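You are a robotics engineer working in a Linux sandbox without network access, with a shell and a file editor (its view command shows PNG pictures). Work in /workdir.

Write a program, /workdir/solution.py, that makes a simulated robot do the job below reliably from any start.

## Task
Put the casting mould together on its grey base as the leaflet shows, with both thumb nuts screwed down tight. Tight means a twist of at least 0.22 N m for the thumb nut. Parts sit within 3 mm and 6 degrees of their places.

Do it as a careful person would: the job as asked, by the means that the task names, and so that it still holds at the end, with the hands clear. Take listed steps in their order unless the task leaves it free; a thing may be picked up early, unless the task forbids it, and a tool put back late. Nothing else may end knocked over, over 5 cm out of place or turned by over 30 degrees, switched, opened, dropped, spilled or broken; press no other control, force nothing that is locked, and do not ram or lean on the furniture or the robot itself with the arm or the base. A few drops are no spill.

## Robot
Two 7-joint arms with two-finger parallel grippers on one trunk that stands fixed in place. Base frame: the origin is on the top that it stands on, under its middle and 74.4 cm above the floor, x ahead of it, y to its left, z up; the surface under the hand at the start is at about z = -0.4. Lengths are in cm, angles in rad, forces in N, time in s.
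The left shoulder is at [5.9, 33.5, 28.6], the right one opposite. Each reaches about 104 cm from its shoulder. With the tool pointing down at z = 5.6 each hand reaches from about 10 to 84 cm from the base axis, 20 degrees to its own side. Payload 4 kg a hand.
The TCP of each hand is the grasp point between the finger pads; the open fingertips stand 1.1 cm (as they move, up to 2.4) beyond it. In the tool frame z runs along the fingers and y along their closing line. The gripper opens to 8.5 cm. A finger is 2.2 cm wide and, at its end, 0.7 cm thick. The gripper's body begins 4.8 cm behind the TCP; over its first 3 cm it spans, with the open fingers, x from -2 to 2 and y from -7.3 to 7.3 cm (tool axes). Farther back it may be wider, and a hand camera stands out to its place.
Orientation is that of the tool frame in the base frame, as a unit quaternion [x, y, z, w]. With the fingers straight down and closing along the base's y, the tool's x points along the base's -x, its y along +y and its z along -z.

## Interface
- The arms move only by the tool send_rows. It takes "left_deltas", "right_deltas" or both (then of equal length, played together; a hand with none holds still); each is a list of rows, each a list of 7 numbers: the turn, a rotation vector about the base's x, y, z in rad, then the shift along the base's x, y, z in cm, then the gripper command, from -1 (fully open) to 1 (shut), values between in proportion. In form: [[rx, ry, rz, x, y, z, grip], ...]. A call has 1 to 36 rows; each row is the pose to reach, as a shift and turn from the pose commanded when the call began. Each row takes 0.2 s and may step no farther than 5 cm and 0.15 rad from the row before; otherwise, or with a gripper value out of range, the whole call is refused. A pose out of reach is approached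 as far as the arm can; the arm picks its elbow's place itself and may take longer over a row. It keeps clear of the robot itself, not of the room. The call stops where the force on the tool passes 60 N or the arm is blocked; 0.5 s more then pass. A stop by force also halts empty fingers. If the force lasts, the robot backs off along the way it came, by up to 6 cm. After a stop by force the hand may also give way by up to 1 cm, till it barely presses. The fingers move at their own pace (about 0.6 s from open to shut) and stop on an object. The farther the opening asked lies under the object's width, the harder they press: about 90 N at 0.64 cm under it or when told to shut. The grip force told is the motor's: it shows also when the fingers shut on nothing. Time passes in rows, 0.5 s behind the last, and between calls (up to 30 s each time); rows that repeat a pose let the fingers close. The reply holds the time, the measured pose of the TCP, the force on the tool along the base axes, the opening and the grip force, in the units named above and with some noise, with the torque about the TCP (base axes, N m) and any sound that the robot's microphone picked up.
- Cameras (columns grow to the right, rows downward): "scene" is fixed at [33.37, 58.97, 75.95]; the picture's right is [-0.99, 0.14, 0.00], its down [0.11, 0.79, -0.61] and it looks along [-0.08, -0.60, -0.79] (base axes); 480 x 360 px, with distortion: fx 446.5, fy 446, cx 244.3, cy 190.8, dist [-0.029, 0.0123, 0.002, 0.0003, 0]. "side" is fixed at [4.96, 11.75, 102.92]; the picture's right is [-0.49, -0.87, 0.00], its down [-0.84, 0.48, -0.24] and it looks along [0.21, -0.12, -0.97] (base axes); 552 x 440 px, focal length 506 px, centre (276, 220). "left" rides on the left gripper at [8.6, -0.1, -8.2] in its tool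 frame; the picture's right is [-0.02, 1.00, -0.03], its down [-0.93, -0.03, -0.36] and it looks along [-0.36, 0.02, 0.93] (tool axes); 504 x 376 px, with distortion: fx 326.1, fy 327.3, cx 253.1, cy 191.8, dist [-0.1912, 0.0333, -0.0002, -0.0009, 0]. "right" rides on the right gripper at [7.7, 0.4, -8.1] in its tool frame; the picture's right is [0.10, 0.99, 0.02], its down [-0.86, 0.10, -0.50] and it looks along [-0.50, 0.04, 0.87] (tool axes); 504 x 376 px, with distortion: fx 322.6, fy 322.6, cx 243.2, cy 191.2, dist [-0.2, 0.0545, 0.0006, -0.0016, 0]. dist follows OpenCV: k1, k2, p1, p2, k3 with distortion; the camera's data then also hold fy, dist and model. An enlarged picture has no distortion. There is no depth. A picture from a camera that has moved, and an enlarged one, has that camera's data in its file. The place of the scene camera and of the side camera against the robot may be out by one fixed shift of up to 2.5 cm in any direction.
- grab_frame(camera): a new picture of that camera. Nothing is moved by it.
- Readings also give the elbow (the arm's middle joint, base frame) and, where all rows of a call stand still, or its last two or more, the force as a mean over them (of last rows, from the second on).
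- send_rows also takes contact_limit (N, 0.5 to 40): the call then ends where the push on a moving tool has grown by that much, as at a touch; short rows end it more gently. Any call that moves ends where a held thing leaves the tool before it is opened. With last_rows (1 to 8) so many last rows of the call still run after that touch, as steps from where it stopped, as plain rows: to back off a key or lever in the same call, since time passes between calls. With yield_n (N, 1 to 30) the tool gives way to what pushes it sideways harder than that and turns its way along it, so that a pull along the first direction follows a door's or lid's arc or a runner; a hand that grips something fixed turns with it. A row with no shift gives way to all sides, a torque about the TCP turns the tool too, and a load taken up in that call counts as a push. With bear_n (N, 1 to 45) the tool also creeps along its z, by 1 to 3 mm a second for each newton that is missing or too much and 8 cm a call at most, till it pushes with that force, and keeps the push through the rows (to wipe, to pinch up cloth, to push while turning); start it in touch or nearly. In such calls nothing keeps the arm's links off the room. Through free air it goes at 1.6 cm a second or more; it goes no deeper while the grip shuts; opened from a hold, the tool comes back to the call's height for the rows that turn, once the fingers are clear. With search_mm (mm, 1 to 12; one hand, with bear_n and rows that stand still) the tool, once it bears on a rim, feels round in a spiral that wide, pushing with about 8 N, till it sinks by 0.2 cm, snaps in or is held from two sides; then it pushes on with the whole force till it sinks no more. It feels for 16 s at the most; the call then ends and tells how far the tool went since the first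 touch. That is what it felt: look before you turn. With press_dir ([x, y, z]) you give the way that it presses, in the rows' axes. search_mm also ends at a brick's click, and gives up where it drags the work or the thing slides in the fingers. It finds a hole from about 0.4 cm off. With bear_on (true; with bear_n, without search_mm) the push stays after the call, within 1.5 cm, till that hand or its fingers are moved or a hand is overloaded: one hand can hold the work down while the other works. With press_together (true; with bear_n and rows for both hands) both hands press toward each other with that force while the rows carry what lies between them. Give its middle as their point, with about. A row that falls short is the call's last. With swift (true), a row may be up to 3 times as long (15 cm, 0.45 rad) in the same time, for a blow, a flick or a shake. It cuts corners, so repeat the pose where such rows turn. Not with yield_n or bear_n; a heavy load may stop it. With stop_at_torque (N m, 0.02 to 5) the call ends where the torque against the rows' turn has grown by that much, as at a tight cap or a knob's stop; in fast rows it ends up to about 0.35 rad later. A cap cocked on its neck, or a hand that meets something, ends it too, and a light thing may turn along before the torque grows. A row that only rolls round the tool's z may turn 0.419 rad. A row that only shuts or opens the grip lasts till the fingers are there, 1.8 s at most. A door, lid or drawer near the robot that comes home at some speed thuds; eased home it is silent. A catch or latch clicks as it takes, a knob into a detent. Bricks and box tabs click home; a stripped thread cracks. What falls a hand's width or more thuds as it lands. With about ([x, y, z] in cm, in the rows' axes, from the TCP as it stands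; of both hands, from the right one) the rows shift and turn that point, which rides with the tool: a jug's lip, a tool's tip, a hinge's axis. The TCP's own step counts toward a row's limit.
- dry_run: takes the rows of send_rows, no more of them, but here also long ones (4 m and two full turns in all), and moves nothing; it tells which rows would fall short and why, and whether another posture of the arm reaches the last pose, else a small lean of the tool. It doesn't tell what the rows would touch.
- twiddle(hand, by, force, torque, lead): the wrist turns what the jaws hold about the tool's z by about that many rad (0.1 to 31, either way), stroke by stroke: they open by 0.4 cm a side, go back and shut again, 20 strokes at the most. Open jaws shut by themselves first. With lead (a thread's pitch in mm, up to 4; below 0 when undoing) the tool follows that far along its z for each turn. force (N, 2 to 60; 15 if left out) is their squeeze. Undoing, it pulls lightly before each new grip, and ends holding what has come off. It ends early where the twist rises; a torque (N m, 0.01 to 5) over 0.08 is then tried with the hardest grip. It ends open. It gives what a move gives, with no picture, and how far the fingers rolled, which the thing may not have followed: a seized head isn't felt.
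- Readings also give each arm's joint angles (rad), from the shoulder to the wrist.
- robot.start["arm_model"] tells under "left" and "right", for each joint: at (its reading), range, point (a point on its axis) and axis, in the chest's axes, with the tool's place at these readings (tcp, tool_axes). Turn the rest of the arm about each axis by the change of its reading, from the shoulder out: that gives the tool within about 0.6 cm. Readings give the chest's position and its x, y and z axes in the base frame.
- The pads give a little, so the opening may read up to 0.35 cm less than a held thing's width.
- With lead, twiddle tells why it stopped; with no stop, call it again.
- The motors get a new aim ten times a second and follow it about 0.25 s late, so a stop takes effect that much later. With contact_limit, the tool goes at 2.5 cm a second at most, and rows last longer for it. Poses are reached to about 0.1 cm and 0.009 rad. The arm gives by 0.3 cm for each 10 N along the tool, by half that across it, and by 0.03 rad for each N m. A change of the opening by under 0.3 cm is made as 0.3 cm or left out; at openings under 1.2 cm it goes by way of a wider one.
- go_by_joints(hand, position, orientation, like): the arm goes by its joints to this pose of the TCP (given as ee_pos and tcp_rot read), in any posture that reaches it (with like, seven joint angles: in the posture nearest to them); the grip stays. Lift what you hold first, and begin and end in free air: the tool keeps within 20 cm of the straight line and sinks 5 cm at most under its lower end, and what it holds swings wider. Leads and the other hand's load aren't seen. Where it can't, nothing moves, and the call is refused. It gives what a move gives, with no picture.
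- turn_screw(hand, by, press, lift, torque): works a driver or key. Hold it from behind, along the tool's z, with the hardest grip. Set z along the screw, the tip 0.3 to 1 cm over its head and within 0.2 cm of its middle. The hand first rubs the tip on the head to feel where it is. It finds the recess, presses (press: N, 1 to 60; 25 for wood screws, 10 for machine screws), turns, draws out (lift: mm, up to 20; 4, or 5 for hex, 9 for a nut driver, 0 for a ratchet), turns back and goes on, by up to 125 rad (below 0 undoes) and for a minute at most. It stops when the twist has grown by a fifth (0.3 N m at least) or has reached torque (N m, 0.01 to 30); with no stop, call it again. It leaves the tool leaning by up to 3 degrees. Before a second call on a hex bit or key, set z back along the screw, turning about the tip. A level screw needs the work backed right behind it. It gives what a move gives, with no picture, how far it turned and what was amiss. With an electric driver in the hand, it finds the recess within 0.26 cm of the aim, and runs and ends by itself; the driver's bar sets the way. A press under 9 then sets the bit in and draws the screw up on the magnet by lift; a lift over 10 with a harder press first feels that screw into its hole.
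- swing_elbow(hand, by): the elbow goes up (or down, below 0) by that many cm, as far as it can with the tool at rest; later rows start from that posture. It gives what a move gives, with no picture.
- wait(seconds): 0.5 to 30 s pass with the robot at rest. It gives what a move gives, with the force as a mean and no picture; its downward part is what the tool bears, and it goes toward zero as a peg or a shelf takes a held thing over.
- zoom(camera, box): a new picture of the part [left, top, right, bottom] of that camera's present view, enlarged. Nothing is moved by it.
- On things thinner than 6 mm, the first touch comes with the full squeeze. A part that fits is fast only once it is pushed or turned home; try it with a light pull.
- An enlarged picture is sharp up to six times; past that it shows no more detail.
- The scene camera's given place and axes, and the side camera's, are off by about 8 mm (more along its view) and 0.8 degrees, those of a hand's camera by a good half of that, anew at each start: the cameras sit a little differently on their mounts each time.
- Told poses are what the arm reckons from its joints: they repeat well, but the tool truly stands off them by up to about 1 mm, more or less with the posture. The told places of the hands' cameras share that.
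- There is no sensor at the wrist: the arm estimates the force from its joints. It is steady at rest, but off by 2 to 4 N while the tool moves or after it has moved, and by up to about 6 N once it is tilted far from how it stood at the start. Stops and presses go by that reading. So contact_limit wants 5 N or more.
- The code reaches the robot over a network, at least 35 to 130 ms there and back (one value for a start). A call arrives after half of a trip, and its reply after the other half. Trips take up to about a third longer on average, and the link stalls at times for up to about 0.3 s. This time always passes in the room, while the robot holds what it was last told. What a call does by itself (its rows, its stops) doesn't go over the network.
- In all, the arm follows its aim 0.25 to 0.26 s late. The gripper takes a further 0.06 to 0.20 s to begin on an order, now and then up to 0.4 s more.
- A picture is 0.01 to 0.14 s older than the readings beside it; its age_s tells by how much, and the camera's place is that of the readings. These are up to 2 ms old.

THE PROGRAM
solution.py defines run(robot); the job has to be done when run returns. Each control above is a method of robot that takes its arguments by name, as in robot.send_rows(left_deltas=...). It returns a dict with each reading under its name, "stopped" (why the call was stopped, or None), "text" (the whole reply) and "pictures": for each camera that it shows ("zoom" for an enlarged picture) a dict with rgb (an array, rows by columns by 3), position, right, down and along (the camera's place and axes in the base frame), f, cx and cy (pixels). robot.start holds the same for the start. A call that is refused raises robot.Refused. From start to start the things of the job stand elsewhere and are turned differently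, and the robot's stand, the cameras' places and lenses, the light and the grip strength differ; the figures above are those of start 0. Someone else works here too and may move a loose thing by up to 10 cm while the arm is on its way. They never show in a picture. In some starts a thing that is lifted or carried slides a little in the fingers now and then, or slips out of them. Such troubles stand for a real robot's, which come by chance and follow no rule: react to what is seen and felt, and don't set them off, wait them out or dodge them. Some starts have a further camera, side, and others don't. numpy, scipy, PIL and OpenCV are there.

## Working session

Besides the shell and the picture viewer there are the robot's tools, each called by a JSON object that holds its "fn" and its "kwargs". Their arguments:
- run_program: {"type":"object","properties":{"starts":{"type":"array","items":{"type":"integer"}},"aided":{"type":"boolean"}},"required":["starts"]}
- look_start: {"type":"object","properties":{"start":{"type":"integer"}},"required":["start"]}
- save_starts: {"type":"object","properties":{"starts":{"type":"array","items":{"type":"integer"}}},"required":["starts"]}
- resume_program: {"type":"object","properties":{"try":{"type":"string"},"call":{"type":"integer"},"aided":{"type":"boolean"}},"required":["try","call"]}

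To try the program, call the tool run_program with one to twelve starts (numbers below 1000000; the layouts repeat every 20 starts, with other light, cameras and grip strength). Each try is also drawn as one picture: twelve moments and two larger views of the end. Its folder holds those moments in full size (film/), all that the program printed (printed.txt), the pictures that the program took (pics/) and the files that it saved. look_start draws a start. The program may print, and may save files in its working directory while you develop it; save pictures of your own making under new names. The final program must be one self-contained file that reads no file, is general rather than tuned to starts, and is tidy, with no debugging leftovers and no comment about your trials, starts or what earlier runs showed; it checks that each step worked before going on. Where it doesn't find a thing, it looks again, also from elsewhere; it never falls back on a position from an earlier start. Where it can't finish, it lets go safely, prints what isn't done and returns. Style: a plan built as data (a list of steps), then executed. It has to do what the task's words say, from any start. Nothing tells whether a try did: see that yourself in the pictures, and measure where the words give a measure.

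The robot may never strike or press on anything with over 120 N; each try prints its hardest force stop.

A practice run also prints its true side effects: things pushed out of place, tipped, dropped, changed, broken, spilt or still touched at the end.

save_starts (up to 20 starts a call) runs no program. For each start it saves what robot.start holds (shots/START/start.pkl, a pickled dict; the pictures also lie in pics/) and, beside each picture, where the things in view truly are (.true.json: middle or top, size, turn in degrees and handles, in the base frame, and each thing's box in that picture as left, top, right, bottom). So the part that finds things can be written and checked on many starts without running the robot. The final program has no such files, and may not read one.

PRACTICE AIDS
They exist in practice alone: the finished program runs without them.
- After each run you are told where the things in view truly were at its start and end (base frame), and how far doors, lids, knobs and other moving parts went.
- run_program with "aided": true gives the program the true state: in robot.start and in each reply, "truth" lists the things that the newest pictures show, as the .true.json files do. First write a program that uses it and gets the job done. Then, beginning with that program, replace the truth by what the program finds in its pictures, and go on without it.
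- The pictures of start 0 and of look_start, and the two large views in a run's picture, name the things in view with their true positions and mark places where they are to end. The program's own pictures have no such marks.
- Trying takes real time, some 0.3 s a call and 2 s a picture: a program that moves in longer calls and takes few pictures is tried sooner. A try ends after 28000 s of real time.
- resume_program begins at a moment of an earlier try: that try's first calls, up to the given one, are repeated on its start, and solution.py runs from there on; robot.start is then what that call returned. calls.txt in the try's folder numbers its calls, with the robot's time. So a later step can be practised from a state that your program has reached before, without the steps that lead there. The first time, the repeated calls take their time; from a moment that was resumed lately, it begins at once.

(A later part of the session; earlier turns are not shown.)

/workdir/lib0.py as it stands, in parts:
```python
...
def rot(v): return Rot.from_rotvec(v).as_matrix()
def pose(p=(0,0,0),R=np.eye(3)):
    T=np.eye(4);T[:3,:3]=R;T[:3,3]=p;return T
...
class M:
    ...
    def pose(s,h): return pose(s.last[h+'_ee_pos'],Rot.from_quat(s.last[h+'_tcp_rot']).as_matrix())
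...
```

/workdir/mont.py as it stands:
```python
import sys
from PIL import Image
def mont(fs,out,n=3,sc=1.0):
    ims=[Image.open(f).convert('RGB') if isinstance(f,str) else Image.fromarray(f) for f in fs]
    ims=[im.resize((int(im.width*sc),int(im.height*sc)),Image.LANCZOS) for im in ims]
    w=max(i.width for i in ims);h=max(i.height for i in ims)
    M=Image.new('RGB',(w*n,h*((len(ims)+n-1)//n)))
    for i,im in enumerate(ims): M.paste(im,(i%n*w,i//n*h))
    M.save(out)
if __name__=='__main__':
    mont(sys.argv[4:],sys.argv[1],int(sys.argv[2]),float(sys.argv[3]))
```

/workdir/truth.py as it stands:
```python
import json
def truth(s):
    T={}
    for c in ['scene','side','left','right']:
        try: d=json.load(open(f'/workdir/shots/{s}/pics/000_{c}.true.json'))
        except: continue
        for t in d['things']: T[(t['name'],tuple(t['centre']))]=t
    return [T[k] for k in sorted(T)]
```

View /workdir/v/a.png

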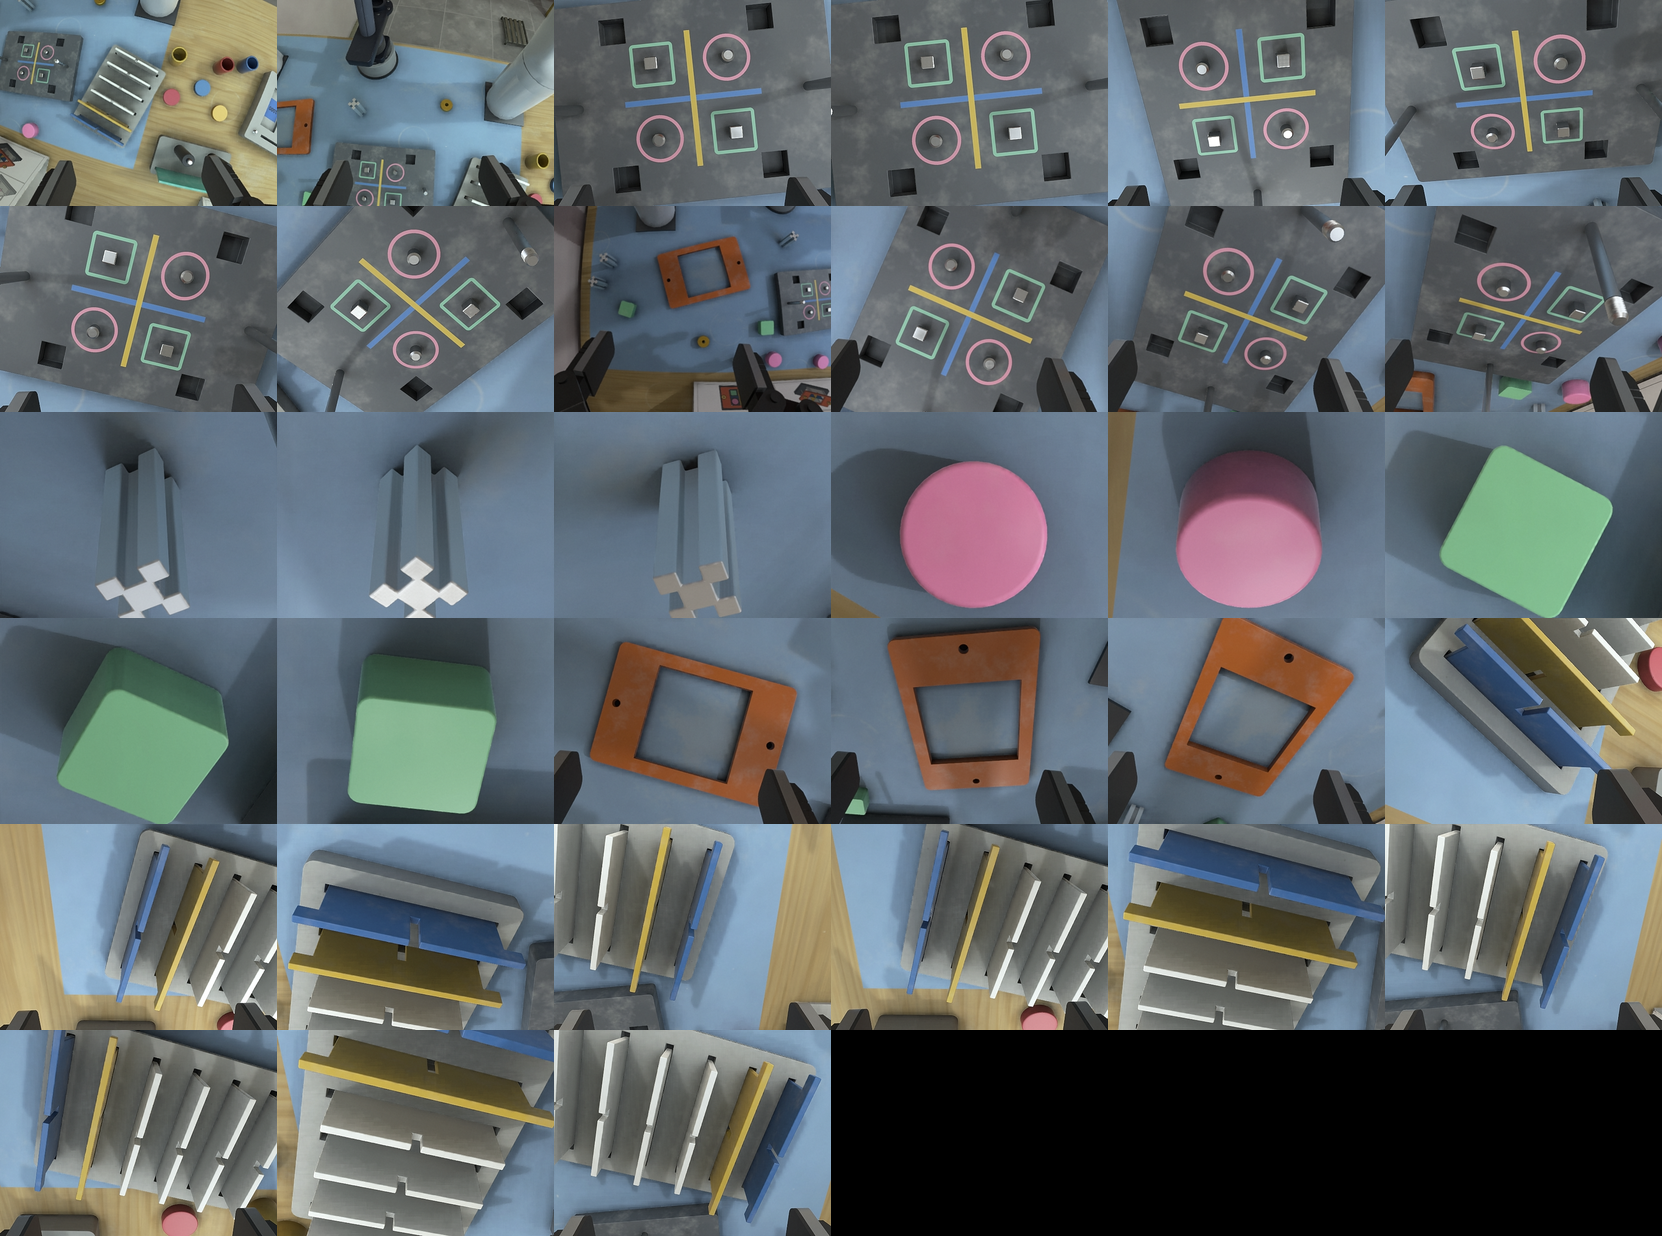

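```bash
cd /workdir; cat > dev/m0.py <<'E'
import sys; sys.path.insert(0,'/workdir')
from lib0 import *
import cv2
from scipy.optimize import least_squares
from mont import mont
class V:
    def __init__(s,l):
        p=l['pic']; s.h=l['h']; s.tag=l['tag']; s.rgb=np.asarray(p['rgb']); s.im=s.rgb.astype(np.float32); s.rd=l['rd']
        s.T0=pose(p['position'],Rot.from_matrix(np.array([p['right'],p['down'],p['along']]).T).as_matrix()); s.T=s.T0
        s.f=np.array([p['f'],p.get('fy',p['f'])]); s.c=np.array([p['cx'],p['cy']]); s.d=np.array(p.get('dist',np.zeros(5)))
    def pc(s,v):
        x,y=(v[:,:2]/v[:,2:]).T; r2=x*x+y*y; k1,k2,p1,p2,k3=s.d; g=1+r2*(k1+r2*k2)
        return np.c_[x*g+2*p1*x*y+p2*(r2+2*x*x),y*g+p1*(r2+2*y*y)+2*p2*x*y]*s.f+s.c-.5
    def pr(s,P,T=None):
        T=s.T if T is None else T
        return s.pc((P-T[:3,3])@T[:3,:3])
    def ortho(s,T,hx,hy,res):
        X,Y=np.meshgrid(np.arange(-hx,hx,res),np.arange(hy,-hy,-res))
        uv=s.pr(ap(T,np.c_[X.ravel(),Y.ravel(),0*X.ravel()])).astype(np.float32).reshape(*X.shape,2)
        return cv2.remap(s.rgb,uv[...,0],uv[...,1],cv2.INTER_LINEAR)
def ap(T,P): return P@T[:3,:3].T+T[:3,3]
def tw(x): return pose(x[:3],rot(x[3:6]))
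def seg(a,b,n=10,m=.1):
    t=np.linspace(m,1-m,n)[:,None]; a=np.array(a,float);b=np.array(b,float)
    return np.c_[a+t*(b-a),np.tile((b-a)/np.linalg.norm(b-a),(n,1))]
def ring(c,r,z,n=40):
    a=np.arange(n)*2*np.pi/n; return np.c_[c[0]+r*np.cos(a),c[1]+r*np.sin(a),a*0+z,-np.sin(a),np.cos(a),a*0]
def poly(pts,z,n=10,m=.12): return np.vstack([seg([*pts[i-1],z],[*pts[i],z],n,m) for i in range(len(pts))])
def rect(c,a,b,z,n=10,m=.15): return poly([(c[0]+i*a,c[1]+j*b) for i,j in((1,1),(-1,1),(-1,-1),(1,-1))],z,n,m)
def search(v,uv,nr,r):
    o=np.arange(-r-1.5,r+1.6,.5); tg=np.c_[-nr[:,1],nr[:,0]]; pr=0
    for t in(-1,0,1):
        g=(uv[:,None]+o[None,:,None]*nr[:,None]+t*tg[:,None]).astype(np.float32)
        pr=pr+cv2.remap(v.im,g[...,0],g[...,1],cv2.INTER_LINEAR,borderMode=cv2.BORDER_REPLICATE)/3
    d=np.linalg.norm(pr[:,4:]+pr[:,3:-1]-pr[:,1:-3]-pr[:,:-4],axis=2)/2; o=o[2:-2]
    pk=(d[:,1:-1]>=d[:,:-2])&(d[:,1:-1]>=d[:,2:]); sc=d[:,1:-1]*pk*np.exp(-(o[1:-1]/r)**2); i=sc.argmax(1)+1; n=np.arange(len(i))
    a,b,c=d[n,i-1],d[n,i],d[n,i+1]
    return o[i]+.25*(a-c)/np.minimum(a-2*b+c,-1e-6),(sc.max(1)>5)&(uv>3).all(1)&(uv<[500,372]).all(1)
def fit(fn,x,views,sig,radii=(12,6,3,2,2),draw=None):
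    x0=np.array(x,float);x=x0.copy()
    for r in radii:
        ob=[]
        for i,v in enumerate(views):
            E,T=fn(x,i,v); uv=v.pc(ap(T,E[:,:3])); t=v.pc(ap(T,E[:,:3]+.01*E[:,3:6]))-uv; t/=np.linalg.norm(t,axis=1)[:,None]; nr=np.c_[t[:,1],-t[:,0]]
            o,ok=search(v,uv,nr,r); ob.append((ok,(uv+o[:,None]*nr)[ok],nr[ok]))
        def res(x):
            R=[]
            for i,(v,(ok,g,nr)) in enumerate(zip(views,ob)):
                E,T=fn(x,i,v); R.append(((v.pc(ap(T,E[ok,:3]))-g)*nr).sum(1))
            return R
        x=least_squares(lambda x:np.concatenate(res(x)+[(x-x0)/sig*.1]),x,loss='cauchy',f_scale=r/6,max_nfev=15).x
    print('med res',[round(float(np.median(np.abs(r))),2) for r in res(x)])
    if draw:
        I=[]
        for i,v in enumerate(views):
            E,T=fn(x,i,v); im=cv2.resize(v.rgb,None,fx=2,fy=2,interpolation=cv2.INTER_CUBIC)
            for u in v.pc(ap(T,E[:,:3])): cv2.circle(im,tuple(((u*2+.5)*16).astype(int)),20,(255,0,0),-1,cv2.LINE_AA,4)
            I.append(im)
        mont(I,draw,min(3,len(I)),.6)
    return x
def load(f):
    d=pickle.load(open(f,'rb')); return d['start'],[V(l) for l in d['log']]
def grid(im,hx,hy,res):
    im=im.copy()
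    for x in range(-int(hx),int(hx)+1):
        for y in range(-int(hy),int(hy)+1): cv2.circle(im,(int((x+hx)/res),int((hy-y)/res)),2 if x%5 or y%5 else 4,(255,0,0),-1)
    return im
E
cat > dev/t.py <<'E'
from m0 import *
st,VV=load('/workdir/runs/006_start0/data.pkl')
B=[v for v in VV if v.tag=='base']
obs=[]
for v in B:
    f=v.im; m=((f[...,0]-f[...,1]>30)&(f[...,2]>f[...,1])).astype(np.uint8)
    n,lab,s,c=cv2.connectedComponentsWithStats(m); P=[s[i,:2]+s[i,2:4]/2-.5 for i in np.argsort(-s[1:,4])[:2]+1]
    m=((f[...,1]-f[...,0]>25)&(f[...,1]-f[...,2]>10)).astype(np.uint8)
    n,lab,s,c=cv2.connectedComponentsWithStats(m); P+=[s[i,:2]+s[i,2:4]/2-.5 for i in np.argsort(-s[1:,4])[:2]+1]
    obs.append(np.array(P))
def res(x):
    T=pose(x[:3],rot([0,0,x[3]])); a=x[4]; R=[]
    for v,o in zip(B[:6],obs):
        uv=v.pr(ap(T,np.array([[a,a,0],[-a,-a,0],[a,-a,0],[-a,a,0]])),v.T@tw(x[5:]))
        R.append((uv-o[np.linalg.norm(uv[:,None]-o,axis=2).argmin(1)]).ravel())
    return np.concatenate(R)
r=least_squares(res,[29,7.9,1.4,np.radians(-84),2.6,0,0,0,0,0,0]); x=r.x; print(x.round(3),r.fun.std())
T=pose(x[:3],rot([0,0,x[3]])); v=B[1]; v.T=v.T@tw(x[5:])
mont([grid(v.ortho(T,10,7.5,.015),10,7.5,.015)],'/workdir/v/a.png',1)
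E
cd dev; python3 t.py
```

```text
[ 2.9076e+01  7.9670e+00  1.6160e+00 -1.4690e+00  2.8250e+00 -1.3500e-01
  4.8500e-01  5.7200e-01  0.0000e+00  6.0000e-03  5.0000e-03] 0.47157601102945584
```

View /workdir/v/a.png

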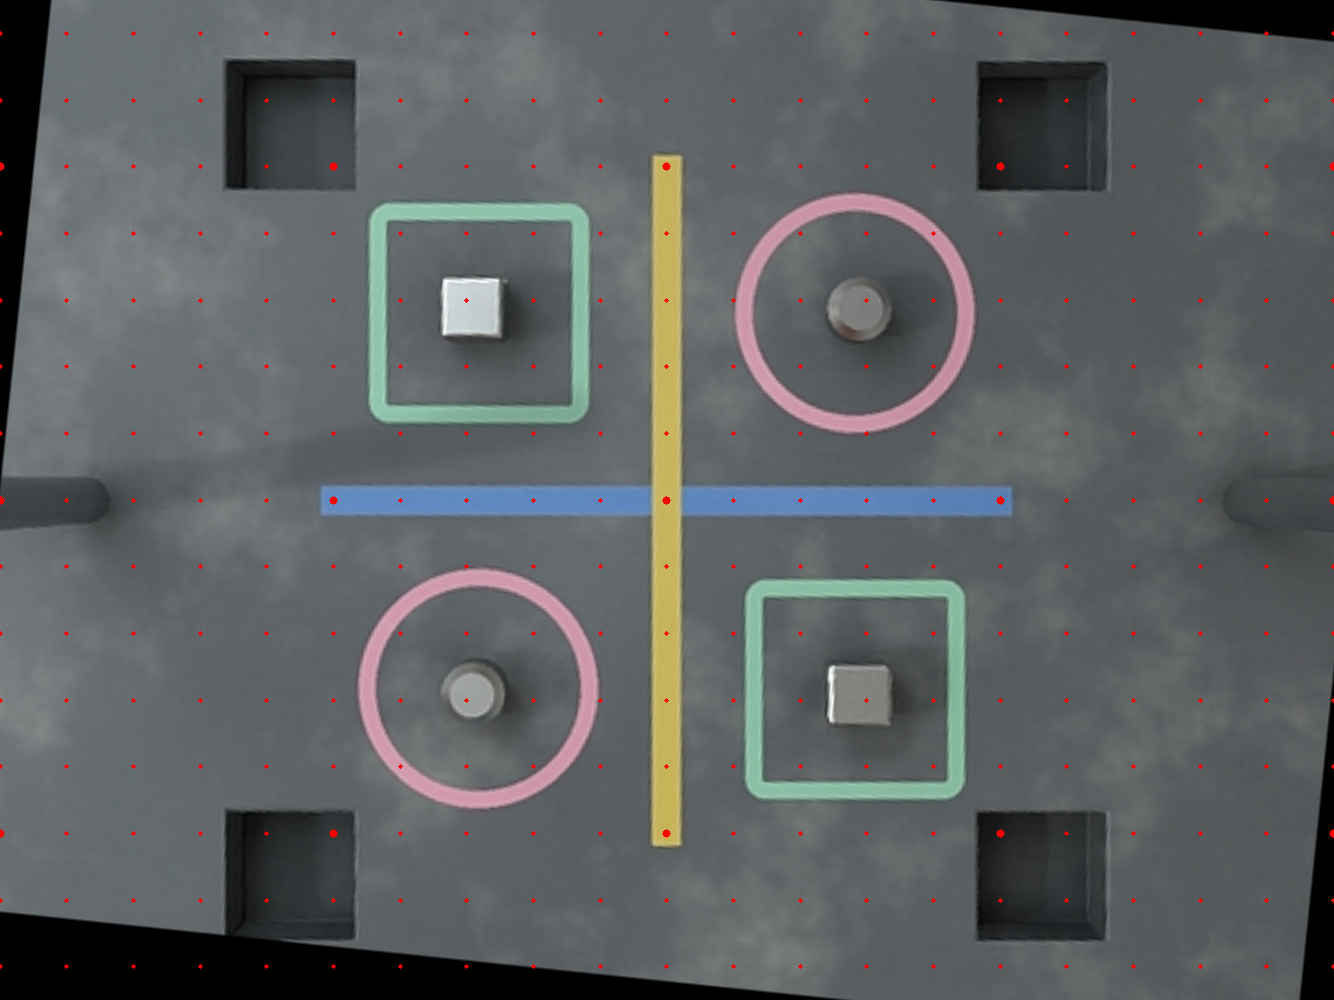

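```bash
cd /workdir/dev; cat > t.py <<'E'
from m0 import *
from truth import truth
np.set_printoptions(suppress=True,linewidth=160)
out={}
for s in (0,4):
    st,VV=load(f'/workdir/runs/006_start{s}/data.pkl')
    B=[v for v in VV if v.tag=='base']; b=[t for t in truth(s) if t['name']=='mould base'][0]; k=b['size'][0]/21.3
    obs=[]
    for v in B:
        f=v.im; P=[]
        for m in(((f[...,0]-f[...,1]>30)&(f[...,2]>f[...,1])),((f[...,1]-f[...,0]>25)&(f[...,1]-f[...,2]>8))):
            n,lab,S,c=cv2.connectedComponentsWithStats(m.astype(np.uint8)); P+=[S[i,:2]+S[i,2:4]/2-.5 for i in np.argsort(-S[1:,2]*S[1:,3])[:2]+1]
        obs.append(np.array(P))
    H=lambda x,v: tw(x[:6] if v.h=='left' else x[6:12])
    def res(x):
        T=pose(x[:3],rot([0,0,x[3]])); a=x[4]; R=[]
        for v,o in zip(B,obs):
            uv=v.pr(ap(T,np.array([[a,a,0],[-a,-a,0],[a,-a,0],[-a,a,0]])),v.T@H(x[5:],v))
            R.append((uv-o[np.linalg.norm(uv[:,None]-o,axis=2).argmin(1)]).ravel())
        return np.concatenate(R+[x[5:]*.1])
    x=least_squares(res,[*b['centre'][:2],1.6,np.radians(b['yaw']),2.82*k]+[0]*12,loss='soft_l1').x
    def shape(g):
        a,ro,ri,so,si,w,L,c,hs=g; E=[]
        for i in(1,-1):
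            E+=[ring((i*a,i*a),ro,0,24),ring((i*a,i*a),ri,0,24),rect((i*a,-i*a),so,so,0,6),rect((i*a,-i*a),si,si,0,6),rect((i*c,i*c),hs,hs,0,5),rect((i*c,-i*c),hs,hs,0,5)]
        return np.vstack(E+[rect((0,0),w,L,0,6,.25),rect((0,0),L,w,0,6,.25)])
    g0=np.array([2.82,1.8,1.55,1.65,1.4,.22,5.18,5.64,.975])*x[4]/2.82
    fn=lambda x,i,v:(shape(x[16:25]),np.linalg.inv(v.T@H(x[4:],v))@pose(x[:3],rot([0,0,x[3]])))
    x=fit(fn,np.r_[x[:4],x[5:],g0],B,np.ones(25)*3,radii=(3,2,2))
    print(s,b,'\n',x[:4].round(3),'\nL',x[4:10].round(4),'\nR',x[10:16].round(4),'\ng',x[16:].round(4),(x[16:]/x[16]*2.82).round(4))
    for v in B:
        y=fit(lambda y,i,v:(shape(x[16:]),np.linalg.inv(v.T@H(x[4:],v))@pose(x[:3]+y[:3],rot(y[3:])@rot([0,0,x[3]]))),np.zeros(6),[v],np.ones(6)*10,radii=(2,))
        print('  ',v.h,y.round(4))
    out[s]=x
pickle.dump(out,open('cal.pkl','wb'))
E
time python3 t.py | grep -v "^med res \[0...\]"
```

```text
med res [0.11, 0.14, 0.12, 0.53, 0.34, 0.25, 0.12, 0.34, 0.14]
0 {'name': 'mould base', 'centre': [29.0, 7.9, 3.9], 'size': [21.3, 15.8, 8.4], 'yaw': -84.0, 'tilt': 0, 'foot_top_z': [-0.4, 8.1], 'box': [336, -22, 510, 64]} 
 [29.078  7.96   1.777 -1.462] 
L [-0.1454  0.4618  0.4394 -0.001   0.0058 -0.0025] 
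R [-0.0609 -0.4222 -0.0924 -0.0022 -0.0031 -0.0043] 
g [2.8182 1.7881 1.5364 1.6438 1.3913 0.2193 5.1753 5.6215 0.9698] [2.82   1.7893 1.5374 1.6449 1.3922 0.2194 5.1787 5.6252 0.9704]
   left [-0.0008 -0.0052 -0.0149  0.0051 -0.0031  0.    ]
med res [0.1]
   left [-0.0033  0.0063  0.012   0.005  -0.0009 -0.001 ]
   left [-0.0031 -0.0083  0.0239  0.     -0.0009  0.0006]
   left [ 0.0189  0.0119 -0.0274  0.0018 -0.0034  0.    ]
   left [-0.0104 -0.0177 -0.0022  0.0004 -0.0041  0.    ]
   left [ 0.0149  0.0059  0.0292  0.0001 -0.0039  0.0006]
med res [0.1]
   right [-0.0011 -0.0067 -0.0022  0.0021 -0.0015  0.0003]
   right [ 0.0113 -0.0331 -0.003   0.0008  0.0002 -0.    ]
   right [-0.007   0.0024  0.0005  0.0003  0.0001 -0.0006]
med res [0.17, 1.15, 0.44, 0.21, 0.14, 0.16, 0.13, 0.25]
4 {'name': 'mould base', 'centre': [26.7, 7.0, 4.3], 'size': [24.5, 18.1, 9.7], 'yaw': -85.0, 'tilt': 0, 'foot_top_z': [-0.5, 9.2], 'box': [484, -19, 507, 14]} 
 [26.727  7.047  1.816 -1.483] 
L [-0.4324 -0.5791 -0.1122 -0.0014 -0.0025 -0.001 ] 
R [ 0.203   0.2569  0.4528 -0.0007  0.0026  0.0028] 
g [3.2521 2.0659 1.7714 1.8983 1.6047 0.254  5.9746 6.4896 1.118 ] [2.82   1.7914 1.5361 1.6461 1.3914 0.2203 5.1807 5.6273 0.9695]
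   left [ 0.0097 -0.0097  0.0081 -0.0025  0.0034  0.0004]
   left [-0.0888 -0.0051  0.0122 -0.0011  0.0063 -0.0004]
   left [-0.0178 -0.0113 -0.03   -0.0031 -0.0009 -0.001 ]
   left [ 0.0082  0.0106  0.0249  0.0027 -0.0015 -0.0013]
   left [ 0.0036 -0.0115  0.0068  0.0062 -0.0024 -0.0001]
   left [-0.0078 -0.0022  0.0152 -0.0015 -0.0026 -0.0005]
   right [ 0.009   0.0087 -0.0007 -0.0011  0.0019  0.0003]
   right [ 0.0064  0.027   0.0086  0.0039 -0.0006  0.0021]
real	0m12.279s
user	0m16.398s
sys	0m0.259s
```

```bash
cd /workdir/dev; cat > t2.py <<'E'
from m0 import *
from truth import truth
np.set_printoptions(suppress=True,linewidth=160)
cal=pickle.load(open('cal.pkl','rb'))
s=0
st,VV=load(f'/workdir/runs/006_start{s}/data.pkl'); x=cal[s]
for v in VV: v.T=v.T@tw(x[4:10] if v.h=='left' else x[10:16])
g=lambda n:[t for t in truth(s) if t['name']==n]
I=[]
for n,i in (('blue divider',2),('yellow divider',1),('mould wall',1)):
    t=max(g(n),key=lambda t:t['centre'][0]); v=[v for v in VV if v.tag==n][i]
    T=pose(np.array(t['centre'])+[.05,.05,.15],rot([0,0,np.radians(t['yaw'])])@rot([np.pi/2,0,0]))@pose([0,0,.25])
    I.append(grid(v.ortho(T,7.5,3,.018),7.5,3,.018))
t=g('pouring collar')[0]; v=[v for v in VV if v.tag=='pouring collar'][0]
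T=pose([*t['centre'][:2],.7],rot([0,0,np.radians(t['yaw'])]))
C=grid(v.ortho(T,11,8,.028),11,8,.028)
t=g('corner post')[0]; T=pose([*t['centre'][:2],5.5],rot([0,0,np.radians(t['yaw'])]))
P=np.hstack([grid(v.ortho(T,1.3,1.3,.01),1.3,1.3,.01) for v in VV if v.tag=='corner post'])
mont([np.vstack(I),np.vstack([C[:,:780],P])],'/workdir/v/a.png',2)
E
python3 t2.py
```

```text
(no output)
```

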